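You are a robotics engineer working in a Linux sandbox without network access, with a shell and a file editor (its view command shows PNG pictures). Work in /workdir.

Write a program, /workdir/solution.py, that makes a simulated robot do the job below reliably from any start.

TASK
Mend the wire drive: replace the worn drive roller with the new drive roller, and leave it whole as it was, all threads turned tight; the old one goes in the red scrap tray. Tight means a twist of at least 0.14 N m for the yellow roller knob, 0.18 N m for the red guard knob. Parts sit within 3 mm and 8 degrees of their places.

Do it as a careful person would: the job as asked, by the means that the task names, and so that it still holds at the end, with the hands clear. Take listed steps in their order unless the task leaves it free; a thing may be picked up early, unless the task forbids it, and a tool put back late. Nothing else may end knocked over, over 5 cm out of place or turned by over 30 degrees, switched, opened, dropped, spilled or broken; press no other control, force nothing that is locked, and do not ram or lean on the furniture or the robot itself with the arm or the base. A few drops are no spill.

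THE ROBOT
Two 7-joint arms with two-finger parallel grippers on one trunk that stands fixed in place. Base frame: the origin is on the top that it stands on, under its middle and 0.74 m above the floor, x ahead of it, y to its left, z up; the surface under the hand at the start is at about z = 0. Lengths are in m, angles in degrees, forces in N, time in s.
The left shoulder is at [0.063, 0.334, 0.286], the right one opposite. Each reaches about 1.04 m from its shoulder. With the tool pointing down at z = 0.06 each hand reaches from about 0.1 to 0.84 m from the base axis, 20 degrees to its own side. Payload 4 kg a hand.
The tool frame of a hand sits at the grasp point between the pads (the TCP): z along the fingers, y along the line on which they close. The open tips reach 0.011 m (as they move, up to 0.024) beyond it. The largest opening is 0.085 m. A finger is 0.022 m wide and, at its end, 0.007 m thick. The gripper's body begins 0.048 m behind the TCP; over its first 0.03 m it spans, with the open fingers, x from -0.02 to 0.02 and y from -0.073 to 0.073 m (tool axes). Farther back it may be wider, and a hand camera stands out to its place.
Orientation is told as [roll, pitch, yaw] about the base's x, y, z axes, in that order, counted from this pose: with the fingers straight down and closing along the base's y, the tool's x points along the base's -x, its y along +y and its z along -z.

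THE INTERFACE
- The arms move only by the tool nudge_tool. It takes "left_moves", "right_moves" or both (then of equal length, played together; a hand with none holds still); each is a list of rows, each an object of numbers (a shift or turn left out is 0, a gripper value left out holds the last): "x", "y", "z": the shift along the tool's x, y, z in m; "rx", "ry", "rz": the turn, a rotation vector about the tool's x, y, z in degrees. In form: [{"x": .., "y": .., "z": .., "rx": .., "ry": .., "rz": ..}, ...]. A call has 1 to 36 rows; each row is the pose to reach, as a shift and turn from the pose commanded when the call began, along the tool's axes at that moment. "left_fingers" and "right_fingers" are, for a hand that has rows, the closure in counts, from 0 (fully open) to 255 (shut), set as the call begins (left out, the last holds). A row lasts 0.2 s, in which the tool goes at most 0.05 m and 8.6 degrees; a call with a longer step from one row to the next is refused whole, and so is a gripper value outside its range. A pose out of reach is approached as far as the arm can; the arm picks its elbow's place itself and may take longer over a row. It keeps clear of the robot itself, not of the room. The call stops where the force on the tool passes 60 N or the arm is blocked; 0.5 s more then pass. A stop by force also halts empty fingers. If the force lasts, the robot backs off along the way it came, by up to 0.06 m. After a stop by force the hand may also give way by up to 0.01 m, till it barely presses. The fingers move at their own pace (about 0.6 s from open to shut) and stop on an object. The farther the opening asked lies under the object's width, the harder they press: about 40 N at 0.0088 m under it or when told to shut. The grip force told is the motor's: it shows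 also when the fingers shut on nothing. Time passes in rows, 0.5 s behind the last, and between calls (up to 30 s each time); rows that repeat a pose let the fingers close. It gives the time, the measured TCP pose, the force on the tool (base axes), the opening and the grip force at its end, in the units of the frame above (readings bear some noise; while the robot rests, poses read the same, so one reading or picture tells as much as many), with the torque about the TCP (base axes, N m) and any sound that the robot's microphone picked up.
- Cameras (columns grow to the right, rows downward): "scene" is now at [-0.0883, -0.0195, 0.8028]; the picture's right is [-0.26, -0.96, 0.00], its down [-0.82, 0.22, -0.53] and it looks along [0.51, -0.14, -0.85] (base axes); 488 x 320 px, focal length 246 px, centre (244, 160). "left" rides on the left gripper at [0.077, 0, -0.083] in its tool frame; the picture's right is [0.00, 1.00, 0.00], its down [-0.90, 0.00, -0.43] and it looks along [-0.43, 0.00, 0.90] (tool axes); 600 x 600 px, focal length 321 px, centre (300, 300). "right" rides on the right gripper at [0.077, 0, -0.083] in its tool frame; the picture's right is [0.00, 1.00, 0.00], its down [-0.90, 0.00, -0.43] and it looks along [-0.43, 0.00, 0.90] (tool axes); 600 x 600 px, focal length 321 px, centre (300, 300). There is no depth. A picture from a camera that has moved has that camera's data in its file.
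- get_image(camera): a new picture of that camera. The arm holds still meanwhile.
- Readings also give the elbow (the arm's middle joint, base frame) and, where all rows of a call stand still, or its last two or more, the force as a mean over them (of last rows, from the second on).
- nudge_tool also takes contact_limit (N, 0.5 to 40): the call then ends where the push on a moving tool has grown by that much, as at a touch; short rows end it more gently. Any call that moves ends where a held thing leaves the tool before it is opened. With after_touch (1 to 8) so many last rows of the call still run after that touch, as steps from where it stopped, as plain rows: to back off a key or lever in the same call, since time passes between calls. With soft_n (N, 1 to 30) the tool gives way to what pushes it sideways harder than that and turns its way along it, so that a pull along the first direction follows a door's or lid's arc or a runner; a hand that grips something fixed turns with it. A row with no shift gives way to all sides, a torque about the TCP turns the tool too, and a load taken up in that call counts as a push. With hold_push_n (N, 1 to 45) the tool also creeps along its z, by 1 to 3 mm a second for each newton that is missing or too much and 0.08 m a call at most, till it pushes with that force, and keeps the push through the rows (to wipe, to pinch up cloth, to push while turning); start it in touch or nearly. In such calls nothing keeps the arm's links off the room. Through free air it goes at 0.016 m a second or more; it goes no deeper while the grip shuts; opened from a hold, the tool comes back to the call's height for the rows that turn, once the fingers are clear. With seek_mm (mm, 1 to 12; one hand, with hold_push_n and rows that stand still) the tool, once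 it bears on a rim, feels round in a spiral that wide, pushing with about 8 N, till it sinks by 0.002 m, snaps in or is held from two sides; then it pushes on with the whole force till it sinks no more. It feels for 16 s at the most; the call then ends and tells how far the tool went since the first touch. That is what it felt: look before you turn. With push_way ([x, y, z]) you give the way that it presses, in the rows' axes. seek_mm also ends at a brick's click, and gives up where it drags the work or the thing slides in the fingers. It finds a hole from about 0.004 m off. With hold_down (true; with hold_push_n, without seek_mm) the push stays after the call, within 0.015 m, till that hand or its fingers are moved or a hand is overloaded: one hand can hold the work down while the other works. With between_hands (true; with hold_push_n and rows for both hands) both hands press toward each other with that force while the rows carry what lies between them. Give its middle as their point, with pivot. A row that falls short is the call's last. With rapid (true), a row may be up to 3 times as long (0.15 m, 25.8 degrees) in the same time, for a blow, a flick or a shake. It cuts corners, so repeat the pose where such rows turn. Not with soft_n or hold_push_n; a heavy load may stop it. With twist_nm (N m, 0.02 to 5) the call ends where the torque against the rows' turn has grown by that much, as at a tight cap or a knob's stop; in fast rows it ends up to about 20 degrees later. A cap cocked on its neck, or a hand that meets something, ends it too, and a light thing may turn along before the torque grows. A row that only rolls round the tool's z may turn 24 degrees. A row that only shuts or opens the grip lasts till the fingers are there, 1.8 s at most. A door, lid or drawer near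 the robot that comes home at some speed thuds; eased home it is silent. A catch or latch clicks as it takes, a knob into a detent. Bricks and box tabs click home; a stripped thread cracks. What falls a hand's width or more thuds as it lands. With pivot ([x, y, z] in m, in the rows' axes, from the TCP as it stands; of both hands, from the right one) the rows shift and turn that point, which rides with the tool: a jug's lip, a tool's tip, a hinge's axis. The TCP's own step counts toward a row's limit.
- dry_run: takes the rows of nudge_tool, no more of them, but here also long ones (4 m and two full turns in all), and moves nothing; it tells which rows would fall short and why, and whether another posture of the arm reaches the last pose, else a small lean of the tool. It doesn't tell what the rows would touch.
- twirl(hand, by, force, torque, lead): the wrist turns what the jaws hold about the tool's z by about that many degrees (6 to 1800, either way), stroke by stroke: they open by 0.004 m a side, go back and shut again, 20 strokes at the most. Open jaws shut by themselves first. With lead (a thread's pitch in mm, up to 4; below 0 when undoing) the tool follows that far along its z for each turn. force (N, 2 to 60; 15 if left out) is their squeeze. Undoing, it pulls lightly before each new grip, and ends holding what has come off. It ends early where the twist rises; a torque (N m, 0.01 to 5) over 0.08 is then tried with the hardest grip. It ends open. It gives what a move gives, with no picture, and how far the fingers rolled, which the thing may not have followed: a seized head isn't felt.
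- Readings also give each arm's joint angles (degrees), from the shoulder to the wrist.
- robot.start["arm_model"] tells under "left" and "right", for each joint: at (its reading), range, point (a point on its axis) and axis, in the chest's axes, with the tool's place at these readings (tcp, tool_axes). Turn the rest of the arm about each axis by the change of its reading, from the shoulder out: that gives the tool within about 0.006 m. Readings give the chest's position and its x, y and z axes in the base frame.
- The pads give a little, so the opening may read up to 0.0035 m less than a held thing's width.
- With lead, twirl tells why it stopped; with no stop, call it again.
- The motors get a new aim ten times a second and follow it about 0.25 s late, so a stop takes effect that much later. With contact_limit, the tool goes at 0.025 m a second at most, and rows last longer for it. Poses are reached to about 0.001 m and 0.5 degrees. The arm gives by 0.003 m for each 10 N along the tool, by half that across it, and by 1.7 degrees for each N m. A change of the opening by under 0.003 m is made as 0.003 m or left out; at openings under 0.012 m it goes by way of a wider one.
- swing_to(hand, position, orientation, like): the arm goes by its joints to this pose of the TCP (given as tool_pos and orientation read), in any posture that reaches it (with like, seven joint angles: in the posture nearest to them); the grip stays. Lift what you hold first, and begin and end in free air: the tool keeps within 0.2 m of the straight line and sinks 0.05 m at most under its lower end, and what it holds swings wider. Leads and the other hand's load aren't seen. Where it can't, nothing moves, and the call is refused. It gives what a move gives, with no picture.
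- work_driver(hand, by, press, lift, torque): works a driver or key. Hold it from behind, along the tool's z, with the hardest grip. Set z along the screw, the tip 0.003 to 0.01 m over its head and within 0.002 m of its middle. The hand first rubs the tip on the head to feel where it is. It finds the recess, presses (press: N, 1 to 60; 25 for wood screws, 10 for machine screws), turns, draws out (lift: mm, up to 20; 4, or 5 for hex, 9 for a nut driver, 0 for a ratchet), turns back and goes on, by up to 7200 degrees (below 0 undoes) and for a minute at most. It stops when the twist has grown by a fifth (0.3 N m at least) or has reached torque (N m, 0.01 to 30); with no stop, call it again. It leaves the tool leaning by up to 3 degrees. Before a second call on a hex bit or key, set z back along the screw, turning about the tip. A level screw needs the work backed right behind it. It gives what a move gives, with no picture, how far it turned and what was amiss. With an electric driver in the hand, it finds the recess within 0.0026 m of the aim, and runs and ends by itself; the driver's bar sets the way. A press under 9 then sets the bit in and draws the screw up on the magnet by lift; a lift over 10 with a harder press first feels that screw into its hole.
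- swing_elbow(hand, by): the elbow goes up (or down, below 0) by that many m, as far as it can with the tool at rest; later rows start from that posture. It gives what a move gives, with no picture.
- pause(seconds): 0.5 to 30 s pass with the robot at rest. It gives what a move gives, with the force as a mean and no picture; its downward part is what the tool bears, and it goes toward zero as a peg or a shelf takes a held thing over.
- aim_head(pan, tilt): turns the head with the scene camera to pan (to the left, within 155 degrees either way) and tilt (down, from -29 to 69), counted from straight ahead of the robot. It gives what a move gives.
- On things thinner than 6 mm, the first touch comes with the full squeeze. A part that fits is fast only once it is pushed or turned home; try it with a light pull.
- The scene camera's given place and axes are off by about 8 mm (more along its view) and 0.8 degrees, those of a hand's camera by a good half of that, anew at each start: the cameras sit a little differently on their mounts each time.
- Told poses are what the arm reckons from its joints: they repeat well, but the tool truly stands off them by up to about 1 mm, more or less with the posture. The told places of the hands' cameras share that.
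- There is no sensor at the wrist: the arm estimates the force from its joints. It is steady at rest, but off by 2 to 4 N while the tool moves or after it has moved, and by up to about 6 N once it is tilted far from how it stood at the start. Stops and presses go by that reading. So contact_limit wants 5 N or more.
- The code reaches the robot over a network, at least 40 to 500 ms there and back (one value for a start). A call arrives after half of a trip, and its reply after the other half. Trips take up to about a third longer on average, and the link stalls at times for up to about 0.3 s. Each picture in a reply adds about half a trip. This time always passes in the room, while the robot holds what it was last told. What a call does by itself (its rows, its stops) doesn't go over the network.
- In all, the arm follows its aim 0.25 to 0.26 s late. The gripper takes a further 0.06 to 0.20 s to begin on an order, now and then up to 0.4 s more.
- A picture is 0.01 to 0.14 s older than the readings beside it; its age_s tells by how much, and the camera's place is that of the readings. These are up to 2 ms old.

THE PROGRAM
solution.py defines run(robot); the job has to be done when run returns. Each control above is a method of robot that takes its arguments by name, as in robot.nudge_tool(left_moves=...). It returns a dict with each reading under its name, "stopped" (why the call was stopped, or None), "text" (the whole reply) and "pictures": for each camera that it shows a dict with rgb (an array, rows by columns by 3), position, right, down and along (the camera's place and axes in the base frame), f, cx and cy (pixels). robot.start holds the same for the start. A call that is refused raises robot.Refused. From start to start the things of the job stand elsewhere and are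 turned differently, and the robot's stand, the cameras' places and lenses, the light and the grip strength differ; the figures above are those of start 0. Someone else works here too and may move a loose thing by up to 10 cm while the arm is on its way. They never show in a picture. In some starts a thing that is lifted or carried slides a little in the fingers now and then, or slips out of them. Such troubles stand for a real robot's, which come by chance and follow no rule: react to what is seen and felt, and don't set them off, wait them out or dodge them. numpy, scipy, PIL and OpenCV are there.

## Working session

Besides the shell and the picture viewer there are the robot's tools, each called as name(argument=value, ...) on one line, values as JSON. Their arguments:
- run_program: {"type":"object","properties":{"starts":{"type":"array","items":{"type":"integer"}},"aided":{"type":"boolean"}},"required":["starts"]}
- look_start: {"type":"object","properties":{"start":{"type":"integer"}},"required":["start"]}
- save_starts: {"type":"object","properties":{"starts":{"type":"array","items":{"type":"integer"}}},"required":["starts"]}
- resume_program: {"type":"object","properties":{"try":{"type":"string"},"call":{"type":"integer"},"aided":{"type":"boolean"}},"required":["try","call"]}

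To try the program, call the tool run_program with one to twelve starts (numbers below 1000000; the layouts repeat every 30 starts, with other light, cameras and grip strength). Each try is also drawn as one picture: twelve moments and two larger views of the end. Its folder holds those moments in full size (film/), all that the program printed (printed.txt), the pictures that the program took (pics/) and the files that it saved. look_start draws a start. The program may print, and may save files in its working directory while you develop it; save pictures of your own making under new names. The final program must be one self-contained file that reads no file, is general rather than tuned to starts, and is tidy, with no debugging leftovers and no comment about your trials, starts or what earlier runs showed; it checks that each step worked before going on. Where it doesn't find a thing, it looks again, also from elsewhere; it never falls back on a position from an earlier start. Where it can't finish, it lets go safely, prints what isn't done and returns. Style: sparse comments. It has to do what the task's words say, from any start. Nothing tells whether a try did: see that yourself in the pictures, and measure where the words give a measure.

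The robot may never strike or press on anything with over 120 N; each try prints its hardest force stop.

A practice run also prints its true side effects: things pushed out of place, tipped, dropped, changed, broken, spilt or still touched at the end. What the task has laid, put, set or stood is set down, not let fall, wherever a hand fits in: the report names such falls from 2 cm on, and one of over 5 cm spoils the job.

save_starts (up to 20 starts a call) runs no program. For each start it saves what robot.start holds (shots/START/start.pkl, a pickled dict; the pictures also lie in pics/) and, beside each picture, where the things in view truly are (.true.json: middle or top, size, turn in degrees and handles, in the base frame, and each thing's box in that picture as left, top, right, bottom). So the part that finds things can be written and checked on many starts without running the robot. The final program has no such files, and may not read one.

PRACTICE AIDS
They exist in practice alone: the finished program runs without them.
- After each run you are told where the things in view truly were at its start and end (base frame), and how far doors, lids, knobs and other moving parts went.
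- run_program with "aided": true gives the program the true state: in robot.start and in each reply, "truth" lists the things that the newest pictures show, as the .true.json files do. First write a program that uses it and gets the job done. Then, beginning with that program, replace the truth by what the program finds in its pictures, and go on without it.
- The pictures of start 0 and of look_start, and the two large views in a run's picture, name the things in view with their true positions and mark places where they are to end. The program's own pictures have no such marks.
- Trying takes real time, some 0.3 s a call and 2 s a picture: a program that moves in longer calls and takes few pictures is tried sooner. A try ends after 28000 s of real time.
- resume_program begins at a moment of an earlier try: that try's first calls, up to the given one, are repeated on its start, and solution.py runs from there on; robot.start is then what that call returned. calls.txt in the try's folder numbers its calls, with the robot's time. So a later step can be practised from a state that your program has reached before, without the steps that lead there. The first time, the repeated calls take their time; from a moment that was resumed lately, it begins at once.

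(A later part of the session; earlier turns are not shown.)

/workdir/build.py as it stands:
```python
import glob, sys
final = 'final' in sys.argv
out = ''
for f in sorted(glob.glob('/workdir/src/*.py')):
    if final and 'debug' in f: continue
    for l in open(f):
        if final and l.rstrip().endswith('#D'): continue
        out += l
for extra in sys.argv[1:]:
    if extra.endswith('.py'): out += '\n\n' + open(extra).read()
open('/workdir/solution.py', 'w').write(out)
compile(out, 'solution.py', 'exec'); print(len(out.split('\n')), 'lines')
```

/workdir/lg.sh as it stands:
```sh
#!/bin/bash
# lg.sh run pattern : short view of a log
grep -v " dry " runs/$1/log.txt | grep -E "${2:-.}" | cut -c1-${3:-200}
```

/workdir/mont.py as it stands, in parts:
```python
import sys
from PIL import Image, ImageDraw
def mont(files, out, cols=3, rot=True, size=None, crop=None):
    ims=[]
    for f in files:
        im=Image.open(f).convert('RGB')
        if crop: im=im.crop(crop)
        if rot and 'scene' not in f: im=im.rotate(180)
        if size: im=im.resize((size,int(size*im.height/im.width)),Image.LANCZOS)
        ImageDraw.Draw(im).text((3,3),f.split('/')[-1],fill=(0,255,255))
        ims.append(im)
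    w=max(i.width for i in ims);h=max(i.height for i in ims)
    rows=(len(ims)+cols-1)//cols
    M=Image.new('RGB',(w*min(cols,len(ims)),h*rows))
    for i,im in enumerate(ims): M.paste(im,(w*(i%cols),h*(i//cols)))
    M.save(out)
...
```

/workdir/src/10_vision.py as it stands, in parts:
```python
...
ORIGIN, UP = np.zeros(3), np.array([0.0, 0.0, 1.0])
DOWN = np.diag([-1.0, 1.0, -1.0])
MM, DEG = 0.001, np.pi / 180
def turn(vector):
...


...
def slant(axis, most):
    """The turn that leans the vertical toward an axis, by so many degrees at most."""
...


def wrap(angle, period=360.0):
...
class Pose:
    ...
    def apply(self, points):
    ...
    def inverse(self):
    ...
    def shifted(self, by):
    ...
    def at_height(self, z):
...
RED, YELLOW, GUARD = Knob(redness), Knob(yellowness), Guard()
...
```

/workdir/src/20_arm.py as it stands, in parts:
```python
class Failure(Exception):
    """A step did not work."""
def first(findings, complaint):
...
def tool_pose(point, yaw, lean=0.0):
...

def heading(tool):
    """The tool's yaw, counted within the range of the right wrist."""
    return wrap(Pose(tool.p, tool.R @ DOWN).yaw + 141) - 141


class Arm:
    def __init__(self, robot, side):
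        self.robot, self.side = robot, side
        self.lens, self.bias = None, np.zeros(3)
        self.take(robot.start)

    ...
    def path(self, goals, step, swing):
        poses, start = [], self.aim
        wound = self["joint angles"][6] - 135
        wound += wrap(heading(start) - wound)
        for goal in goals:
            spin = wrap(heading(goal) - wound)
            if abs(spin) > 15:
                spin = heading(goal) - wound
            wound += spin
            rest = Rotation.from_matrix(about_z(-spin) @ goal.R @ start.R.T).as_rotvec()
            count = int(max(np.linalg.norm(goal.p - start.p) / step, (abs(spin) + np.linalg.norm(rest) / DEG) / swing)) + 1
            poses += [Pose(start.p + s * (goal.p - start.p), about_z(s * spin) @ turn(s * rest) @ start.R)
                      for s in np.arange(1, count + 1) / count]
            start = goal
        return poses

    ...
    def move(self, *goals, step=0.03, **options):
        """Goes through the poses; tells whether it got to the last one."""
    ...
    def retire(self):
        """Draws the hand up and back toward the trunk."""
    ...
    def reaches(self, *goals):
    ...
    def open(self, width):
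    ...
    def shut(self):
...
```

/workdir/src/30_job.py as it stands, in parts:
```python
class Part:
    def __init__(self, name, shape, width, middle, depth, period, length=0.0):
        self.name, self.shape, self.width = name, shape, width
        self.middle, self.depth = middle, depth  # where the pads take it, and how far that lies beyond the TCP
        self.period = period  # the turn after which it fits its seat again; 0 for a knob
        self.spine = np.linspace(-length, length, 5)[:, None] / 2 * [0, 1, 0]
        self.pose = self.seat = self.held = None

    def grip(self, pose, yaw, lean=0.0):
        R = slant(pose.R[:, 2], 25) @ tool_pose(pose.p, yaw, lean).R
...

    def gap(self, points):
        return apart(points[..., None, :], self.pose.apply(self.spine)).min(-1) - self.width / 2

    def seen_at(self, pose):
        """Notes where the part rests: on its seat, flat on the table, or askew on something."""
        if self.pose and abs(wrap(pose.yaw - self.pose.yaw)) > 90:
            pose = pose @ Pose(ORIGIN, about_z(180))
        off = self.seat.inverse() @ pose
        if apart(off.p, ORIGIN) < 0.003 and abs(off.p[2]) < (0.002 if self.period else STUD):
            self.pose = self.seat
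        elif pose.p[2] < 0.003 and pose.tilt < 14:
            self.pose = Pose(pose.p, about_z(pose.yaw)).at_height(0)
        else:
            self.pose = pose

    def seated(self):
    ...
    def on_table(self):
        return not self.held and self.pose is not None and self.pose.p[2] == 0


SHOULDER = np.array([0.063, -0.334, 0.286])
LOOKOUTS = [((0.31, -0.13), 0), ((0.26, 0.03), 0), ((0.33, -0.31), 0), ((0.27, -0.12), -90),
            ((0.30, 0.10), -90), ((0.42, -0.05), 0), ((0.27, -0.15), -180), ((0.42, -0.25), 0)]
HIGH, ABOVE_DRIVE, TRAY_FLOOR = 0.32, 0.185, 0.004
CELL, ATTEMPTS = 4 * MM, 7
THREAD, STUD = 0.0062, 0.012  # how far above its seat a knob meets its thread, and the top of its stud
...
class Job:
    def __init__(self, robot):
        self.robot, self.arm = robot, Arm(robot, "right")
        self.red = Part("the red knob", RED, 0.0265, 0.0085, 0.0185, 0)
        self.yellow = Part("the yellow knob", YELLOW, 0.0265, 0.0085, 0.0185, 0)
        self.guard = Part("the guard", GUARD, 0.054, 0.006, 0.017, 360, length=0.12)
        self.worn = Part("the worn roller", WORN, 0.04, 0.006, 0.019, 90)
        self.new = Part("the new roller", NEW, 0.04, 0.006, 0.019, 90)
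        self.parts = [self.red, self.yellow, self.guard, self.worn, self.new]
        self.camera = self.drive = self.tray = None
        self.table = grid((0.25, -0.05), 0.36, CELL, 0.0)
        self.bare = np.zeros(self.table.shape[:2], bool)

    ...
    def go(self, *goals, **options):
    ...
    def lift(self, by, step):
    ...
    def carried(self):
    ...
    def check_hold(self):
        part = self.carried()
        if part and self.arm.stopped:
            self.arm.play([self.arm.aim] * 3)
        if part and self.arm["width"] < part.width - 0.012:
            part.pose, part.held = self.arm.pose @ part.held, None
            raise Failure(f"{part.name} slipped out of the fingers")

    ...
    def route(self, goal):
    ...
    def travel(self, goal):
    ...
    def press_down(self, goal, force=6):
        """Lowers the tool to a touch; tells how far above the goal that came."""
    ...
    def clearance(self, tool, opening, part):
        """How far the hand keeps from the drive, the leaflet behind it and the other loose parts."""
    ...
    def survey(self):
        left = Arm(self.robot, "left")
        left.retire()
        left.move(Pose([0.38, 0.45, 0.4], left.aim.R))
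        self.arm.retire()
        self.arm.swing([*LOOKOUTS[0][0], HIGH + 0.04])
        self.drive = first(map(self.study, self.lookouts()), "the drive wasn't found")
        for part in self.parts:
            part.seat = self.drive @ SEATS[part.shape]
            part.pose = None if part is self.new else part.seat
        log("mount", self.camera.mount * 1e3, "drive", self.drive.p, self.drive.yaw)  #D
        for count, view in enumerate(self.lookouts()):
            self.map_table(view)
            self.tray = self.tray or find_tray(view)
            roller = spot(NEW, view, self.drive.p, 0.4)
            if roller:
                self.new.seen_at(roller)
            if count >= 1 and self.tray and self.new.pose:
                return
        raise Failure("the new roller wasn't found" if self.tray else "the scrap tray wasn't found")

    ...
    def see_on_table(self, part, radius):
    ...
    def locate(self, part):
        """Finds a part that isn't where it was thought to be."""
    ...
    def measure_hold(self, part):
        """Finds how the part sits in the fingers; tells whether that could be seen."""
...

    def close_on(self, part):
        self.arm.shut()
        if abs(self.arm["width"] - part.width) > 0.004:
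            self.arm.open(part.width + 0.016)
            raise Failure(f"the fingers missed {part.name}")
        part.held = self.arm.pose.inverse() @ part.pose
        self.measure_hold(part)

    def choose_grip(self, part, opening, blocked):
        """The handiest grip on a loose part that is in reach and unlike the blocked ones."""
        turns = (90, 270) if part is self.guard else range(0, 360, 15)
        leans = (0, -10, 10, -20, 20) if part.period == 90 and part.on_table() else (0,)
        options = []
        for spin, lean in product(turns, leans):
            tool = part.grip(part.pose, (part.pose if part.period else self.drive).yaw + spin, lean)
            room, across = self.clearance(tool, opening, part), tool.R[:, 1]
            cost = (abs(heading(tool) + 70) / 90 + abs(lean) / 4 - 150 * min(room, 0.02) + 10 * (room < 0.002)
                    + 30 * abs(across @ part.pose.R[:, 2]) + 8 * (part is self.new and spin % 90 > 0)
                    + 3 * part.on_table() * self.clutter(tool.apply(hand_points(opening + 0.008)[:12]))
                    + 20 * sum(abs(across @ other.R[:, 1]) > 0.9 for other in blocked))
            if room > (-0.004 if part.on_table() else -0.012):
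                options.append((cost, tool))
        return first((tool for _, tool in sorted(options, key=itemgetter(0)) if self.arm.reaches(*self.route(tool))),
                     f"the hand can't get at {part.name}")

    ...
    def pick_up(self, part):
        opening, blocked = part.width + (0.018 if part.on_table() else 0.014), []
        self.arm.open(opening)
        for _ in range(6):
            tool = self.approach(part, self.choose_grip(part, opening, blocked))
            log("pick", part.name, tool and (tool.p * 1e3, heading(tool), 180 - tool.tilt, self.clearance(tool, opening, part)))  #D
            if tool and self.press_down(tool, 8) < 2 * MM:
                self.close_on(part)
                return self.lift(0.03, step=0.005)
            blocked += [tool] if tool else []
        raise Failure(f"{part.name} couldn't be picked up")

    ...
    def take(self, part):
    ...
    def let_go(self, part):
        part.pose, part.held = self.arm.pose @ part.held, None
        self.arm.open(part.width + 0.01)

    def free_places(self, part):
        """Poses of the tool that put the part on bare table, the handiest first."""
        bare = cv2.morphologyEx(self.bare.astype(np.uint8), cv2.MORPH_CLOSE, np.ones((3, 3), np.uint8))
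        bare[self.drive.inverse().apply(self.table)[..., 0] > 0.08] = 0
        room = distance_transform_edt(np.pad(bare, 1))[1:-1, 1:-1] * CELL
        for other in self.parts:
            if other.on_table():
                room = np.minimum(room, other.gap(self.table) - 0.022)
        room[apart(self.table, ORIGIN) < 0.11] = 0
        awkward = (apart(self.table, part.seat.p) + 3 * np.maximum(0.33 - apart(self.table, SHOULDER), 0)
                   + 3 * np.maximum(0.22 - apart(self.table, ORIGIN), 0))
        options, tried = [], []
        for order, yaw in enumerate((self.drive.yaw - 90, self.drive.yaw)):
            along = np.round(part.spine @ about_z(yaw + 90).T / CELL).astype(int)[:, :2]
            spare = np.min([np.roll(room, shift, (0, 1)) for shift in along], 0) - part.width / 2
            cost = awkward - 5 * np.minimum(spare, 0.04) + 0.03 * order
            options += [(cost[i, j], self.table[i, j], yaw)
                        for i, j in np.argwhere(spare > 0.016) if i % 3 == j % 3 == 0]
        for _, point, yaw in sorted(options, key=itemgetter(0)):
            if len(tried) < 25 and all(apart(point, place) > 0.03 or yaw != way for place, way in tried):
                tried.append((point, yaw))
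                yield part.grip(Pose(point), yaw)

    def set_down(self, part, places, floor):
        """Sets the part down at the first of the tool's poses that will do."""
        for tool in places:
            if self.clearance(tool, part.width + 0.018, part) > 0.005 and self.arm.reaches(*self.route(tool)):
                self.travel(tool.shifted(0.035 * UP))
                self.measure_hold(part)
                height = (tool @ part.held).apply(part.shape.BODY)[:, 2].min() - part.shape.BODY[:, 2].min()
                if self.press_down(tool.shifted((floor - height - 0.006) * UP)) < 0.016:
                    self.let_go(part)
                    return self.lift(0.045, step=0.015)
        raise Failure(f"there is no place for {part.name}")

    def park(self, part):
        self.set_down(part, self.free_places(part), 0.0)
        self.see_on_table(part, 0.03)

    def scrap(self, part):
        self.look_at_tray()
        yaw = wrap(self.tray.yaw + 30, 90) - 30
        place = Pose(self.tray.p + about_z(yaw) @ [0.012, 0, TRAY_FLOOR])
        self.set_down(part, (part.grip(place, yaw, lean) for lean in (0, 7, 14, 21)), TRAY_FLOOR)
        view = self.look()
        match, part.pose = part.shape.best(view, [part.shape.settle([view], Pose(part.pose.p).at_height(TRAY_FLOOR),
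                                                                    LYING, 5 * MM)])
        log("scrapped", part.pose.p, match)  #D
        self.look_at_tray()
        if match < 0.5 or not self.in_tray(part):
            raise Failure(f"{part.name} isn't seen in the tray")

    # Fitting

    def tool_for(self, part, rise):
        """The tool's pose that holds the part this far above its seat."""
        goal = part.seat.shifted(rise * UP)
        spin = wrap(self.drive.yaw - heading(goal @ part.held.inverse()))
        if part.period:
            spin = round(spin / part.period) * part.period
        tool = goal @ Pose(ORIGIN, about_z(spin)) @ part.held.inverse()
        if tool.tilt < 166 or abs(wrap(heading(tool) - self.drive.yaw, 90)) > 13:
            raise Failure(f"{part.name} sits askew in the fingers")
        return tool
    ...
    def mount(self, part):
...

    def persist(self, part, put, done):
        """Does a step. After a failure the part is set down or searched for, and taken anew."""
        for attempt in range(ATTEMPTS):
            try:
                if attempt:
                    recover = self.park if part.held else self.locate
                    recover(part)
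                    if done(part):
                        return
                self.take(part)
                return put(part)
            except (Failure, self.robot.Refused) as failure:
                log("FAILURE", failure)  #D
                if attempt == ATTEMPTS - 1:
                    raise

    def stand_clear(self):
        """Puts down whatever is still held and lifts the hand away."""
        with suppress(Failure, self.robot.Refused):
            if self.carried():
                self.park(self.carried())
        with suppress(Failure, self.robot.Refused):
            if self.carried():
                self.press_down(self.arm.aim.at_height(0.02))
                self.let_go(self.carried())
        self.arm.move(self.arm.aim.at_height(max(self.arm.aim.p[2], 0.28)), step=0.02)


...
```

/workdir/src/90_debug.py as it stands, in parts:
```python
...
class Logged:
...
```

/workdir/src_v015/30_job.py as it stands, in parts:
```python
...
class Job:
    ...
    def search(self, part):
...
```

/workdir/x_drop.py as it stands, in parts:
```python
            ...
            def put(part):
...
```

```bash
cd /workdir && cat > x_seat.py <<'E'
_log = log
def log(*items):
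    if items[0] in ("FAILURE",):
        items = (items[0].lower() + ":",) + items[1:]
    _log(*items)

def run(robot):
    robot = Logged(robot); job = Job(robot); job.survey()
    red, yellow, guard, worn, new = job.parts
    def cycles(part, count):
        place = None
        for k in range(count):
            log("===== cycle", part.name, k)
            try:
                tool = part.grip(part.seat, job.drive.yaw - 90 * (part is guard))
                job.arm.open(part.width + 0.012)
                job.travel(tool.shifted(0.01 * UP) if k else tool.shifted(0.035 * UP))
                job.press_down(tool, 8); job.arm.shut(); part.held = job.arm.pose.inverse() @ part.seat
                job.lift(0.032, step=0.005)
                place = place or (next(job.free_places(part)) if part is guard else tool_pose(job.tray.p + [0.05, 0, .15], 0))
                job.travel(place.shifted(0.035 * UP))
                job.mount(part)
            except Failure as f:
                log("SLIP", f)
                try:
                    if not part.held:
                        job.locate(part)
                    if not part.seated() or part.held:
                        if not part.held: job.persist(part, job.park, Part.on_table)
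                        else: job.park(part)
                        job.persist(part, job.mount, Part.seated)
                except Failure as f:
                    print("GAVE UP", part.name, k, f); log("GAVE UP", f); job.stand_clear(); return False
        job.persist(part, job.park, Part.on_table)
        return True
    job.persist(red, job.park, Part.on_table)
    if cycles(guard, 25):
        job.persist(yellow, job.park, Part.on_table)
        cycles(worn, 25)
    job.stand_clear()
E
python build.py x_seat.py
```

```text
1218 lines
```

run_program(starts=[8,4,10,16], aided=true)

```text
start 8: the program ran to its end; ended at 1239 s after 661 calls; force stops 0; side effects: none; picture: runs/021_start8/film.png
truly, at the start (base frame, m): new drive roller middle [0.39, -0.049, 0.006], turned -178.0 degrees; clear roller guard middle [0.375, -0.165, 0.108], turned -90.0 degrees; yellow roller knob middle [0.375, -0.165, 0.097], turned -90.0 degrees; red guard knob middle [0.375, -0.11, 0.122], turned -90.0 degrees; worn drive roller middle [0.375, -0.165, 0.082], turned -90.0 degrees; red scrap tray top [0.35, -0.39, 0.004], turned -90.0 degrees; drive leaflet middle [0.628, -0.234, 0.133], turned -90.0 degrees; red scrap tray middle [0.35, -0.39, 0.015], turned -90.0 degrees; mains rocker middle [0.445, 0.155, 0.017], turned -110.0 degrees; blue pointer knob middle [0.367, 0.155, 0.011], turned -130.0 degrees; yellow lamp lens middle [0.42, 0.23, 0.019], turned -90.0 degrees; green lamp lens middle [0.375, 0.23, 0.019], turned -90.0 degrees; red cable socket middle [0.29, 0.155, 0.017], turned -90.0 degrees
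truly, at the end (base frame, m): 
  422.3 located the guard [261.48 -76.32   0.  ] 5.702 0.000 False
  610.6 located the guard [196.43 -38.59   0.  ] -2.567 0.000 False
  949.3 located the guard [158.17 -42.61   3.94] 4.094 0.758 False
  998.7 located the guard [202.23 -38.24   4.32] 0.260 0.358 False
 1040.6 located the guard [202.83 -37.72   4.39] 0.060 0.690 False
 1082.5 located the guard [202.49 -37.61   4.01] 0.527 0.342 False
 1124.8 located the guard [202.25 -38.71   4.87] 0.228 0.781 False
 1166.7 located the guard [202.6  -38.3    3.85] 0.256 0.453 False
 1208.3 located the guard [202.11 -37.2    3.88] 0.208 0.171 False
GAVE UP the guard 19 the guard isn't seen on the table

start 4: the program ran to its end; ended at 646 s after 255 calls; force stops 0; side effects: none; picture: runs/021_start4/film.png
truly, at the start (base frame, m): new drive roller middle [0.228, -0.032, 0.006], turned 135.0 degrees; clear roller guard middle [0.375, -0.115, 0.108], turned -90.0 degrees; yellow roller knob middle [0.375, -0.115, 0.097], turned -90.0 degrees; red guard knob middle [0.375, -0.06, 0.122], turned -90.0 degrees; worn drive roller middle [0.375, -0.115, 0.082], turned -90.0 degrees; red scrap tray top [0.35, -0.34, 0.004], turned -90.0 degrees; drive leaflet middle [0.567, -0.091, 0.133], turned -78.0 degrees; red scrap tray middle [0.35, -0.34, 0.015], turned -90.0 degrees; mains rocker middle [0.445, 0.205, 0.017], turned -110.0 degrees; blue pointer knob middle [0.367, 0.205, 0.011], turned -130.0 degrees; yellow lamp lens middle [0.42, 0.28, 0.019], turned -90.0 degrees; green lamp lens middle [0.375, 0.28, 0.019], turned -90.0 degrees; red cable socket middle [0.29, 0.205, 0.017], turned -90.0 degrees
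truly, at the end (base frame, m): new drive roller middle [0.228, -0.032, 0.006], turned 135.0 degrees; clear roller guard middle [0.208, 0.103, 0.006], turned -31.0 degrees; yellow roller knob middle [0.375, -0.115, 0.097], turned -90.0 degrees; red guard knob middle [0.358, 0.035, 0.009], turned 0.0 degrees; worn drive roller middle [0.375, -0.115, 0.082], turned -90.0 degrees; red scrap tray top [0.35, -0.34, 0.004], turned -90.0 degrees; red cable socket middle [0.29, 0.205, 0.017], turned -90.0 degrees; blue pointer knob middle [0.367, 0.205, 0.011], turned -130.0 degrees; panel fuse middle [0.33, 0.28, 0.023], turned 180.0 degrees; green lamp lens middle [0.375, 0.28, 0.019], turned -90.0 degrees; mains rocker middle [0.445, 0.205, 0.017], turned -110.0 degrees; yellow lamp lens middle [0.42, 0.28, 0.019], turned -90.0 degrees; panel leaflet middle [0.629, 0.465, 0.133], turned -90.0 degrees
  344.8 located the guard [261.06  39.61   5.36] 70.346 2.565 False
  393.9 located the guard [213.97  93.6    4.  ] 90.344 0.805 False
  438.1 located the guard [214.09  94.55   4.29] 89.857 0.864 False
  482.7 located the guard [213.8   94.49   4.92] 90.088 1.509 False
  527.2 located the guard [213.99  94.5    4.58] 89.639 0.969 False
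  571.5 located the guard [213.71  94.66   4.1 ] 90.090 1.051 False
  616.2 located the guard [213.16  94.51   3.71] 89.892 0.968 False
GAVE UP the guard 0 the guard slipped out of the fingers

start 10: the program ran to its end; ended at 1214 s after 501 calls; force stops 0; side effects: none; picture: runs/021_start10/film.png
truly, at the start (base frame, m): new drive roller middle [0.192, -0.15, 0.006], turned 137.0 degrees; clear roller guard middle [0.375, -0.165, 0.108], turned -90.0 degrees; yellow roller knob middle [0.375, -0.165, 0.097], turned -90.0 degrees; red guard knob middle [0.375, -0.11, 0.122], turned -90.0 degrees; worn drive roller middle [0.375, -0.165, 0.082], turned -90.0 degrees; red scrap tray top [0.35, -0.39, 0.004], turned -90.0 degrees; drive leaflet middle [0.584, -0.186, 0.133], turned -87.0 degrees; red scrap tray middle [0.35, -0.39, 0.015], turned -90.0 degrees; red cable socket middle [0.29, 0.155, 0.017], turned -90.0 degrees; blue pointer knob middle [0.367, 0.155, 0.011], turned -130.0 degrees; mains rocker middle [0.445, 0.155, 0.017], turned -110.0 degrees
truly, at the end (base frame, m): new drive roller middle [0.192, -0.151, 0.006], turned 137.0 degrees; clear roller guard middle [0.157, -0.189, 0.014], turned -162.0 degrees; yellow roller knob middle [0.375, -0.165, 0.097], turned -90.0 degrees; red guard knob middle [0.372, -0.013, 0.009], turned -2.0 degrees; worn drive roller middle [0.375, -0.165, 0.082], turned -90.0 degrees; red scrap tray top [0.35, -0.39, 0.004], turned -90.0 degrees; red scrap tray middle [0.35, -0.39, 0.015], turned -90.0 degrees; panel leaflet middle [0.629, 0.415, 0.133], turned -90.0 degrees; green lamp lens middle [0.375, 0.23, 0.019], turned -90.0 degrees; panel fuse middle [0.33, 0.23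, 0.023], turned 180.0 degrees; yellow lamp lens middle [0.42, 0.23, 0.019], turned -90.0 degrees
  362.1 located the guard [ 373.48 -165.24  102.  ] 0.264 0.000 True
  590.3 located the guard [ 373.48 -165.24  102.  ] 0.264 0.000 True
 1053.1 located the guard [ 155.45 -189.17   10.63] -71.585 7.014 False
 1078.5 located the guard [ 155.49 -189.15   10.4 ] -71.590 7.133 False
 1103.8 located the guard [ 155.56 -189.23   10.83] -71.567 7.057 False
 1128.8 located the guard [ 155.48 -189.33   10.37] -71.576 7.116 False
 1154.1 located the guard [ 155.54 -189.19   10.26] -71.592 6.983 False
 1179.1 located the guard [ 155.72 -189.18   10.35] -71.593 6.878 False
 1204.4 located the guard [ 155.87 -189.19    9.87] -71.598 7.028 False
GAVE UP the guard 20 the hand can't get at the guard

start 16: the program ran to its end; ended at 2111 s after 948 calls; force stops 0; side effects: none; picture: runs/021_start16/film.png
truly, at the start (base frame, m): new drive roller middle [0.188, -0.032, 0.006], turned -53.0 degrees; clear roller guard middle [0.275, -0.165, 0.108], turned -90.0 degrees; yellow roller knob middle [0.275, -0.165, 0.097], turned -90.0 degrees; red guard knob middle [0.275, -0.11, 0.122], turned -90.0 degrees; worn drive roller middle [0.275, -0.165, 0.082], turned -90.0 degrees; red scrap tray top [0.25, -0.39, 0.004], turned -90.0 degrees; drive leaflet middle [0.476, -0.167, 0.133], turned -95.0 degrees; red scrap tray middle [0.25, -0.39, 0.015], turned -90.0 degrees; mains rocker middle [0.345, 0.155, 0.017], turned -110.0 degrees; blue pointer knob middle [0.267, 0.155, 0.011], turned -130.0 degrees
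truly, at the end (base frame, m): new drive roller middle [0.188, -0.032, 0.006], turned -53.0 degrees; clear roller guard middle [0.236, 0.082, 0.006], turned 0.0 degrees; yellow roller knob middle [0.116, 0.202, 0.009], turned -89.0 degrees; red guard knob middle [0.286, -0.014, 0.009], turned -3.0 degrees; worn drive roller middle [0.178, -0.122, 0.006], turned -90.0 degrees; red scrap tray top [0.25, -0.39, 0.004], turned -90.0 degrees; panel leaflet middle [0.529, 0.415, 0.133], turned -90.0 degrees; drive leaflet middle [0.476, -0.167, 0.133], turned -95.0 degrees; red cable socket middle [0.19, 0.155, 0.017], turned -90.0 degrees; red scrap tray middle [0.25, -0.39, 0.015], turned -90.0 degrees; blue pointer knob middle [0.267, 0.155, 0.011], turned -130.0 degrees; mains rocker middle [0.345, 0.155, 0.017], turned -110.0 degrees; yellow lamp lens middle [0.32, 0.23, 0.019], turned -90.0 degrees; green lamp lens middle [0.275, 0.23, 0.019], turned -90.0 degrees
```

```bash
cd /workdir && cat > slips.py <<'E'
import sys,re,numpy as np
for run in sys.argv[1:]:
    L=open(run+'/log.txt').read().split('\n'); R=[]
    for i,l in enumerate(L):
        w=l.split()
        if len(w)>2 and w[1]=='r':
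            n=[float(x) for x in re.findall(r'-?\d+\.\d*',l)]
            R.append((n[0],np.array(n[1:4])*1e3,n[11],n[6]))
            if 'left the tool' in l or (n[11]<.02 and R[-2][2]>.025):
                k=len(R)-2
                while k>0 and abs(R[k][2]-R[k-1][2])<.004: k-=1
                path=sum(np.linalg.norm(R[j+1][1]-R[j][1]) for j in range(k,len(R)-1))
                nxt=next((m for m in L[i:] if ' pic ' in m),''); key='cle' if R[-2][2]>.05 else 'wor' if R[k][1][2]>50 else 'new'
                m=re.search(key+r':\S+',nxt)
                if R[-2][2]>.025: print(run[5:],n[0],'from',R[k][1].astype(int),'at',R[-1][1].astype(int),'path %d t %.1f'%(path,n[0]-R[k][0]),'pic',nxt.split()[2] if nxt else '',m and m.group(0))
E
python slips.py runs/021* runs/019* runs/018* runs/016*; grep -c "===== cycle" runs/021*/log.txt; grep -h "left the tool" runs/021_start4/log.txt | head -1 | cut -c1-400
```

```text
021_start10 331.9 from [ 375 -165  125] at [ 375 -164  147] path 21 t 1.7 pic 18 cle:[375,-165,108],-90,0
021_start10 333.4 from [ 375 -164  147] at [ 375 -164  146] path 0 t 1.5 pic 18 wor:[375,-165,82],-90,0)
021_start10 572.0 from [ 374 -165  125] at [ 375 -165  185] path 60 t 4.2 pic 39 cle:[375,-165,108],-90,0
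021_start10 1002.8 from [ 375 -165  125] at [ 376 -165  158] path 653 t 13.4 pic 78 cle:[157,-189,14],-162,173
021_start4 320.7 from [ 374 -114  125] at [250  47 185] path 264 t 6.4 pic 18 None
021_start4 641.9 from [213  96  27] at [203 112 184] path 206 t 11.9 pic  None
021_start8 396.8 from [ 375 -165  125] at [ 288 -100  185] path 544 t 10.4 pic 27 cle:[262,-75,6],-84,0
021_start8 595.5 from [ 375 -165  125] at [245 -67 185] path 491 t 10.0 pic 55 cle:[197,-37,6],-93,0
021_start8 934.0 from [ 374 -165  125] at [202 -36 161] path 414 t 8.8 pic 101 None
019_start10 994.5 from [251 -14  23] at [251 -14  46] path 23 t 2.5 pic 60 cle:[261,-14,6],-90,0
019_start8 618.0 from [ 344 -166  279] at [389 -48  24] path 311 t 11.1 pic 35 cle:[215,-36,6],-90,0
019_start8 656.0 from [350  -3  26] at [333  71 173] path 236 t 7.5 pic 42 new:[337,64,6],117,0
018_start4 1114.8 from [229 -31  24] at [229 -31 120] path 96 t 3.8 pic 90 new:[230,-30,6],130,0
018_start4 1251.4 from [230 -28  25] at [230 -29 143] path 118 t 4.7 pic  None
018_start8 419.9 from [390 -46  28] at [389 -47  90] path 62 t 2.7 pic 30 new:[388,-48,6],-178,0
016_start4 641.1 from [228 -33  25] at [228 -33 160] path 134 t 4.3 pic 43 new:[228,-33,6],134,0
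016_start4 927.0 from [226  69  23] at [226  69 167] path 144 t 4.8 pic 69 cle:[226,69,6],-3,0
016_start8 320.4 from [ 374 -166  125] at [ 373 -166  146] path 21 t 1.8 pic 21 cle:[366,-164,112],-101,19
runs/021_start10/log.txt:21
runs/021_start16/log.txt:50
runs/021_start4/log.txt:1
runs/021_start8/log.txt:20
  320.7     r [0.2503, 0.0472, 0.1855] [0.1, -0.1, -20.5] F [-1.2, 0.3, -0.2] Tz 0.19 w 0.0 J (28 33 -54 100 30 62 68) heard: thud | stopped in row 10 (right hand): the held thing left the tool; the commanded pose is now the measured one
```

```bash
cd /workdir && ./lg.sh 021_start4 "." 170 | awk '$1>310 && $1<346' | cut -c1-250;  ./lg.sh 021_start10 "." 230 | awk '$1>985 && $1<1054'; python - <<'E'
import glob
from mont import mont
a=sorted(glob.glob('runs/021_start4/pics/*_right.png')); b=sorted(glob.glob('runs/021_start10/pics/*_right.png'))
print(len(a),len(b))
mont([a[18],a[19],a[21],a[22],b[-3],b[-1]],'view/a.png',3,size=500)
E
```

```text
  312.6     r [0.3745, -0.1146, 0.125] [0.0, 0.0, -90.3] F [-0.6, 0.4, 1.3] Tz 0.32 w 0.0659 J (10 28 -33 113 21 44 34) 
  314.3     r [0.3747, -0.1147, 0.1253] [0.0, 0.0, -90.3] F [-0.7, 0.5, 1.4] Tz 0.31 w 0.054 J (10 28 -33 113 22 44 34) 
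  316.6     r [0.3752, -0.115, 0.1569] [0.0, 0.0, -90.3] F [-1.4, 0.6, -1.3] Tz 0.2 w 0.054 J (8 25 -35 111 18 50 37) 
  317.9     r [0.3747, -0.1152, 0.1851] [0.0, 0.0, -90.4] F [-1.1, 0.9, -1.0] Tz 0.24 w 0.054 J (7 22 -36 108 16 54 39) 
  320.7     r [0.2503, 0.0472, 0.1855] [0.1, -0.1, -20.5] F [-1.2, 0.3, -0.2] Tz 0.19 w 0.0 J (28 33 -54 100 30 62 68) heard: thud | stopped in row 10 (right hand): the h
  322.0     r [0.2506, 0.0473, 0.1853] [0.2, -0.1, -20.6] F [-1.5, 1.0, 0.6] Tz 0.19 w 0.0 J (28 33 -54 100 30 62 68) 
  322.0 SLIP the guard slipped out of the fingers
  323.4     r [0.2505, 0.0476, 0.21] [0.2, -0.1, -20.6] F [-1.1, -0.3, -0.5] Tz 0.13 w 0.0 J (27 32 -55 98 28 65 69) 
  324.7     r [0.2497, 0.0474, 0.26] [0.2, -0.1, -20.6] F [-1.3, 0.5, -0.5] Tz 0.11 w 0.0 J (25 28 -58 92 25 73 72) 
  329.1     r [0.3449, -0.1167, 0.2803] [-0.2, 0.0, -0.1] F [-2.4, 1.2, -0.7] Tz 0.32 w 0.0 J (30 9 -8 102 1 69 142) 
  330.5     r [0.3446, -0.1165, 0.2801] [-0.2, 0.0, 0.0] F [-2.4, 1.3, -0.6] Tz 0.33 w 0.0853 J (30 9 -8 102 1 69 142) 
  335.2     r [0.2671, 0.0193, 0.2224] [-0.3, 0.1, -148.8] F [-0.8, -0.7, 1.7] Tz 0.22 w 0.0853 J (64 18 7 101 -3 60 -25) 
  337.1     r [0.2505, 0.0474, 0.2106] [0.0, 0.3, -179.7] F [-0.3, 0.6, 1.7] Tz 0.32 w 0.0853 J (74 21 15 100 -6 60 -57) 
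  337.1   pic 18 ()
  340.9     r [0.2508, 0.0473, 0.2102] [0.0, -0.1, -90.0] F [-2.7, 0.1, 0.9] Tz 0.19 w 0.0853 J (58 22 -7 99 3 60 24) 
  340.9   pic 19 ()
  344.8     r [0.2515, 0.0473, 0.2094] [0.3, 0.0, -0.1] F [-1.7, -0.1, -0.2] Tz 0.18 w 0.0853 J (44 24 -27 99 12 60 106) 
  344.8   pic 20 ()
  344.8 resting ((0.950 [261.06  39.61   5.36] 70 3) (0.950 [261.06  39.61   5.36] 70 3) (0.950 [261.06  39.61   5.36] 70 3))
  344.8 located the guard [261.06  39.61   5.36] 70.346 2.565 False
  985.4     r [0.3746, -0.1657, 0.1346] [-0.2, -0.1, -89.6] F [0.1, -0.2, 1.1] Tz -0.13 w 0.0672 J (20 21 -10 118 6 42 57) 
  987.3     r [0.3754, -0.165, 0.1249] [-0.2, -0.1, -89.6] F [0.4, 0.0, 0.8] Tz -0.1 w 0.0672 J (20 22 -10 118 6 40 57) 
  989.4     r [0.3755, -0.165, 0.1254] [0.1, 0.1, -89.6] F [0.2, -0.3, 0.8] Tz -0.18 w 0.054 J (20 22 -10 118 6 40 57) 
  992.0     r [0.3756, -0.1649, 0.1571] [0.1, 0.1, -89.6] F [0.3, -1.0, -2.0] Tz -0.27 w 0.054 J (19 19 -11 116 5 46 58) 
  993.5     r [0.3752, -0.165, 0.1851] [0.1, 0.1, -89.6] F [0.7, -0.3, -2.1] Tz -0.28 w 0.054 J (18 16 -11 113 4 51 59) 
  997.3     r [0.2519, 0.0097, 0.0574] [0.1, 0.1, -89.6] F [0.1, 0.3, 0.4] Tz -0.1 w 0.054 J (51 34 -13 116 15 31 16) 
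  999.8     r [0.2517, 0.0106, 0.185] [-0.1, -0.1, -90.1] F [0.1, -0.6, -1.1] Tz -0.27 w 0.054 J (47 21 -17 107 7 54 22) 
 1002.8     r [0.376, -0.1655, 0.1584] [0.1, 0.2, -89.5] F [-0.2, 0.1, 0.8] Tz -0.05 w 0.0 J (18 18 -12 116 5 46 58) stopped in row 10 (right hand): the held thing left the tool; the commanded pose is now the measured one
 1004.4     r [0.3759, -0.1655, 0.1584] [0.1, 0.2, -89.5] F [-0.4, 0.2, 0.9] Tz 0.01 w 0.0 J (18 18 -12 116 5 46 58) 
 1004.4 SLIP the guard slipped out of the fingers
 1006.7     r [0.3758, -0.1652, 0.2104] [0.2, 0.2, -89.5] F [0.5, -0.7, -2.7] Tz -0.15 w 0.0 J (17 14 -13 111 3 56 59) 
 1008.5     r [0.3758, -0.1652, 0.2102] [0.1, 0.2, -89.5] F [0.5, -0.6, -2.7] Tz -0.16 w 0.0853 J (17 14 -13 111 4 56 59) 
 1012.5     r [0.3761, -0.1657, 0.2095] [-0.2, 0.1, -179.5] F [0.4, -0.6, -0.1] Tz -0.16 w 0.0853 J (28 13 2 111 -1 56 -26) 
 1012.5   pic 78 (new:[192,-151,6],137,0 cle:[157,-189,14],-162,173 yel:[375,-165,97],-90,0 red:[372,-13,9],-2,0 wor:[375,-165,82],-90,0)
 1017.1     r [0.3751, -0.1659, 0.2102] [-0.1, -0.1, -89.8] F [-0.5, -0.2, 0.7] Tz -0.24 w 0.0853 J (16 14 -14 110 4 56 58) 
 1017.1   pic 79 (new:[192,-151,6],137,0 cle:[157,-189,14],-162,173 yel:[375,-165,97],-90,0 red:[372,-13,9],-2,0 wor:[375,-165,82],-90,0)
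 1021.8     r [0.3753, -0.1657, 0.2098] [0.0, 0.0, 0.2] F [0.4, -1.3, -0.5] Tz -0.27 w 0.0853 J (4 16 -29 110 9 56 143) 
 1021.8   pic 80 (new:[192,-151,6],137,0 cle:[157,-189,14],-162,173 yel:[375,-165,97],-90,0 red:[372,-13,9],-2,0 wor:[375,-165,82],-90,0)
 1021.8 resting ((0.580 [ 182.86 -179.9    12.46] -71 7) (0.230 [ 387.99 -149.18   71.37] 72 101) (0.210 [ 387.83 -150.41   71.08] -111 100))
 1028.0     r [0.3116, -0.1304, 0.3198] [0.0, 0.0, 0.2] F [1.0, -0.8, -0.9] Tz -0.09 w 0.0853 J (6 4 -34 101 2 76 139) 
 1028.0   pic 81 (new:[192,-151,6],137,0 cle:[157,-189,14],-162,173 yel:[375,-165,97],-90,0 red:[372,-13,9],-2,0 wor:[375,-165,82],-90,0)
 1034.5     r [0.2617, 0.0303, 0.3201] [-0.1, 0.0, 0.2] F [1.0, -0.8, -0.5] Tz 0.01 w 0.0853 J (31 19 -41 86 13 80 107) 
 1034.5   pic 82 (new:[192,-151,6],137,0 cle:[157,-189,14],-162,173 yel:[375,-165,97],-90,0 red:[372,-13,9],-2,0 wor:[375,-165,82],-90,0)
 1041.7     r [0.1751, -0.1557, 0.2291] [-0.3, 0.1, -148.9] F [0.1, 0.2, 0.7] Tz -0.04 w 0.0853 J (24 -9 -27 129 -5 59 -17) 
 1043.8     r [0.1577, -0.1947, 0.2097] [0.0, 0.1, -179.9] F [0.1, 0.3, 0.8] Tz -0.12 w 0.0853 J (17 -14 -28 136 -8 57 -40) 
 1043.8   pic 83 (new:[192,-151,6],137,0 cle:[157,-189,14],-162,173 yel:[375,-165,97],-90,0 red:[372,-13,9],-2,0 wor:[375,-165,82],-90,0)
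 1048.5     r [0.1576, -0.1948, 0.2103] [0.0, -0.4, -89.7] F [0.6, -0.9, -1.0] Tz -0.16 w 0.0853 J (37 -13 -13 136 -3 56 42) 
 1048.5   pic 84 (new:[192,-151,6],137,0 cle:[157,-189,14],-162,173 yel:[375,-165,97],-90,0 red:[372,-13,9],-2,0 wor:[375,-165,82],-90,0)
 1053.1     r [0.1573, -0.195, 0.2105] [0.1, 0.1, 0.3] F [0.0, 0.2, -1.1] Tz -0.07 w 0.0853 J (55 -13 1 137 0 56 126) 
 1053.1   pic 85 (new:[192,-151,6],137,0 cle:[157,-189,14],-162,173 yel:[375,-165,97],-90,0 red:[372,-13,9],-2,0 wor:[375,-165,82],-90,0)
 1053.1 resting ((0.940 [ 155.45 -189.17   10.63] -72 7) (0.940 [ 155.45 -189.17   10.63] -72 7) (0.940 [ 155.45 -189.17   10.63] -72 7))
 1053.1 located the guard [ 155.45 -189.17   10.63] -71.585 7.014 False
59 104
```

View /workdir/view/a.png

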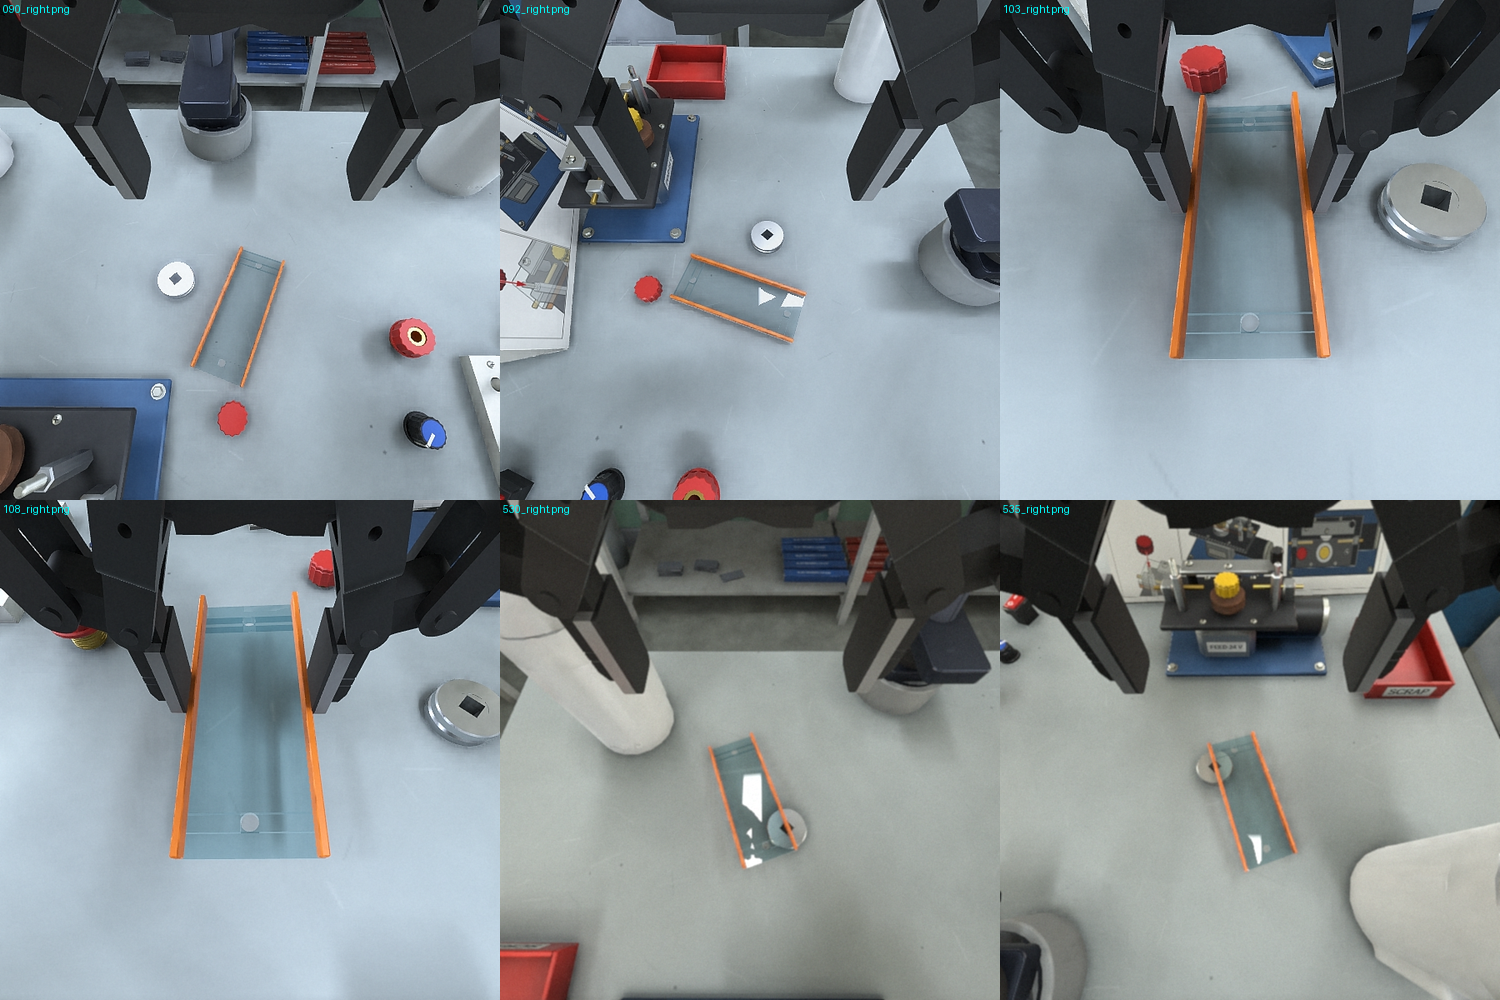

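```bash
cd /workdir && python - <<'E'
p='src/30_job.py'; s=open(p).read()
def rep(a,b):
    global s
    assert s.count(a)==1,a
    s=s.replace(a,b)
rep('''        self.pose = self.seat = self.held = None

''','''        self.pose = self.seat = None
        self.held = self.pinch = None  # while it is held: its pose in the tool's frame, and the fingers' opening

''')
rep('''    def gap(self, points):''','''    def handle(self):
        """The pose and width to take it by: its own, or its upper edge's where the guard stands on its side."""
        upward = self.pose.R[2, 0]
        if self.shape is GUARD and abs(upward) > 0.6:
            side = np.sign(upward)
            return self.pose @ Pose([side * 0.008, 0, 0.004], turn([0, side * 90 * DEG, 0])), 0.011
        return self.pose, self.width

    def gap(self, points):''')
rep('''        if self.pose and abs(wrap(pose.yaw''','''        if pose.tilt > 90:
            pose = pose @ Pose(2 * self.shape.BODY.mean(0), DOWN)
        if self.pose and abs(wrap(pose.yaw''')
rep("elif pose.p[2] < 0.003 and","elif pose.p[2] < 0.002 and")
rep('''self.pose.p[2] == 0

''','''self.pose.p[2] == 0

    def upside_down(self):
        """The guard on its back has its rails a plate's thickness above the table."""
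        return self.shape is GUARD and 0 < self.pose.p[2] < 0.007 and self.pose.tilt < 4

''')
rep("HIGH, ABOVE_DRIVE, TRAY_FLOOR = 0.32, 0.185, 0.004","HANDOVER, LEFT_REST = tool_pose([0.34, -0.02, 0.3], -90, 90), tool_pose([0.38, 0.45, 0.4], 0)\nHIGH, ABOVE_DRIVE, TRAY_FLOOR = 0.32, 0.168, 0.004")
rep("CELL, ATTEMPTS = 4 * MM, 7","CELL, ATTEMPTS = 4 * MM, 8")
rep('''self.robot, self.arm = robot, Arm(robot, "right")''','''self.robot, self.arm, self.left = robot, Arm(robot, "right"), Arm(robot, "left")''')
rep('''self.arm["width"] < part.width - 0.012:''','''self.arm["width"] < part.pinch - 0.007:''')
rep('''        left = Arm(self.robot, "left")
        left.retire()
        left.move(Pose([0.38, 0.45, 0.4], left.aim.R))
''','''        self.left.retire()
        self.left.move(LEFT_REST)
''')
rep('''    def close_on(self, part):
        self.arm.shut()
        if abs(self.arm["width"] - part.width) > 0.004:
            self.arm.open(part.width + 0.016)
            raise Failure(f"the fingers missed {part.name}")
        part.held = self.arm.pose.inverse() @ part.pose
''','''    def close_on(self, part):
        width = part.handle()[1]
        self.arm.shut()
        if abs(self.arm["width"] - width) > 0.004:
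            self.arm.open(width + 0.016)
            raise Failure(f"the fingers missed {part.name}")
        part.held, part.pinch = self.arm.pose.inverse() @ part.pose, self.arm["width"]
''')
rep('''        turns = (90, 270) if part is self.guard else range(0, 360, 15)
        leans = (0, -10, 10, -20, 20) if part.period == 90 and part.on_table() else (0,)
        options = []
        for spin, lean in product(turns, leans):
            tool = part.grip(part.pose, (part.pose if part.period else self.drive).yaw + spin, lean)
''','''        pose, options = part.handle()[0], []
        for spin, lean in product((90, 270) if part is self.guard else range(0, 360, 15), (0, -10, 10, -20, 20)):
            tool = part.grip(pose, (pose if part.period else self.drive).yaw + spin, lean)
''')
rep("across @ part.pose.R[:, 2]","across @ pose.R[:, 2]")
rep('''opening, blocked = part.width + (0.018 if part.on_table() else 0.014), []''','''opening, blocked = max(part.handle()[1] + (0.018 if part.on_table() else 0.014), 0.036), []''')
rep('''        self.arm.open(part.width + 0.01)
''','''        self.arm.open(part.pinch + 0.011)
''')
rep('''        """Poses of the tool that put the part on bare table, the handiest first."""''','''        """Points of bare table with room for the part, each with the tool's yaw there; the handiest first."""''')
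rep('''                yield part.grip(Pose(point), yaw)
''','''                yield Pose(point), yaw
''')
old=s[s.index('    def set_down('):s.index('    def scrap(')]
rep(old,'''    def set_down(self, part, places, floor):
        """Sets the part down at the first of the tool's poses that will do."""
        def above(tool, height):
            body = part.shape.BODY
            return tool.shifted((floor + height - (tool @ part.held).apply(body)[:, 2].min() + body[:, 2].min()) * UP)

        for tool in (above(place, 0.0) for place in places):
            if self.clearance(tool, part.pinch + 0.018, part) > 0.005 and self.arm.reaches(*self.route(tool)):
                self.travel(above(tool, 0.028))
                if self.arm is not self.left:
                    self.measure_hold(part)
                if self.press_down(above(tool, -0.006)) < 0.016:
                    self.let_go(part)
                    return self.lift(0.045, step=0.015)
        raise Failure(f"there is no place for {part.name}")

    def park(self, part):
        tools = (part.grip(place, yaw) for place, yaw in self.free_places(part))
        self.set_down(part, (Pose(tool.p, slant((tool @ part.held).R[:, 2], 30).T @ tool.R) for tool in tools), 0.0)
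        self.see_on_table(part, 0.03)

    def turn_over(self, guard):
        """Passes the guard to the left hand, which takes it from the other side and lays it down."""
        right, left = self.arm, self.left
        back, aside = Pose(-0.07 * UP), Pose([-0.035, 0, 0])
        self.go(right.aim.at_height(HANDOVER.p[2]), HANDOVER)
        self.measure_hold(guard)
        upright = right.pose @ guard.held @ Pose(0.0085 * UP, DOWN)
        grip = max((upright @ guard.grip(Pose(ORIGIN), yaw) @ aside for yaw in (-90, 90)), key=lambda tool: tool.R[2, 0])
        try:
            if left.move(grip @ back) and left.move(grip, step=3 * MM, contact_limit=10):
                left.shut()
            if abs(left["width"] - guard.width) > 0.004:
                raise Failure("the left hand didn't get the guard")
            self.let_go(guard)
            right.move(right.aim @ back, tool_pose([0.33, -0.31, HIGH], 0))
            self.arm, guard.held = left, left.pose.inverse() @ upright
            self.go(tool_pose(left.aim.p + [0, 0.05, 0], 90))
            self.set_down(guard, (guard.grip(place, wrap(yaw - 45, 180) + 45) @ aside
                                  for place, yaw in self.free_places(guard)), 0.0)
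        finally:
            if self.arm is left:
                self.lower_and_let_go()
            self.arm = right
            left.open(0.085)
            left.move(left.aim @ back, (left.aim @ back).at_height(HIGH), LEFT_REST)
        self.locate(guard)
        if not guard.on_table():
            raise Failure("the guard didn't get turned over")

    def lower_and_let_go(self):
        with suppress(Failure, self.robot.Refused):
            if self.carried():
                self.press_down(self.arm.aim.at_height(0.02))
                self.let_go(self.carried())

''')
rep('''    def persist(self, part, put, done):
        """Does a step. After a failure the part is set down or searched for, and taken anew."""
        for attempt in range(ATTEMPTS):
            try:
                if attempt:
                    recover = self.park if part.held else self.locate
                    recover(part)
                    if done(part):
                        return
                self.take(part)
                return put(part)
''','''    def recover(self, part, done):
        """After a failure, brings the part to rest flat on the table, unless it is on its seat or where it belongs."""
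        if not part.held:
            self.locate(part)
            if part.on_table() or part.seated() or done(part):
                return
            self.pick_up(part)
        if part.upside_down():
            self.turn_over(part)
        else:
            self.park(part)

    def persist(self, part, put, done):
        for attempt in range(ATTEMPTS):
            try:
                if attempt:
                    self.recover(part, done)
                    if done(part):
                        return
                self.take(part)
                return put(part)
''')
rep('''        with suppress(Failure, self.robot.Refused):
            if self.carried():
                self.press_down(self.arm.aim.at_height(0.02))
                self.let_go(self.carried())
        self.arm.move(self''','''        self.lower_and_let_go()
        self.arm.move(self''')
open(p,'w').write(s)

p='src/20_arm.py'; s=open(p).read()
rep('''def heading(tool):
    """The tool's yaw, counted within the range of the right wrist."""
    return wrap(Pose(tool.p, tool.R @ DOWN).yaw + 141) - 141
''','''def heading(tool, mirror=1):
    """The tool's yaw, counted within the range of the right wrist, or mirrored, of the left."""
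    return wrap(Pose(tool.p, tool.R @ DOWN).yaw + 141 * mirror) - 141 * mirror
''')
rep('''self.robot, self.side = robot, side''','''self.robot, self.side, self.mirror = robot, side, 1 if side == "right" else -1''')
rep('''        wound = self["joint angles"][6] - 135
        wound += wrap(heading(start) - wound)
        for goal in goals:
            spin = wrap(heading(goal) - wound)
            if abs(spin) > 15:
                spin = heading(goal) - wound
''','''        wound = self.mirror * (self["joint angles"][6] - 135)
        wound += wrap(heading(start) - wound)
        for goal in goals:
            spin = wrap(heading(goal) - wound)
            if abs(spin) > 15:
                spin = heading(goal, self.mirror) - wound
''')
open(p,'w').write(s)
E
cat > x_flip.py <<'E'
def run(robot):
    robot = Logged(robot); job = Job(robot); job.survey()
    red, yellow, guard, worn, new = job.parts
    job.persist(red, job.park, Part.on_table)
    job.persist(guard, job.park, Part.on_table)
    try:
        log("===== flip"); job.take(guard); job.turn_over(guard)
    except Failure as f:
        print("expected:", f)
    log("===== flip back")
    try:
        job.persist(guard, job.mount, Part.seated)
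    except Failure as f:
        print("GAVE UP", f)
    job.stand_clear()
E
python build.py x_flip.py
```

```text
1254 lines
```

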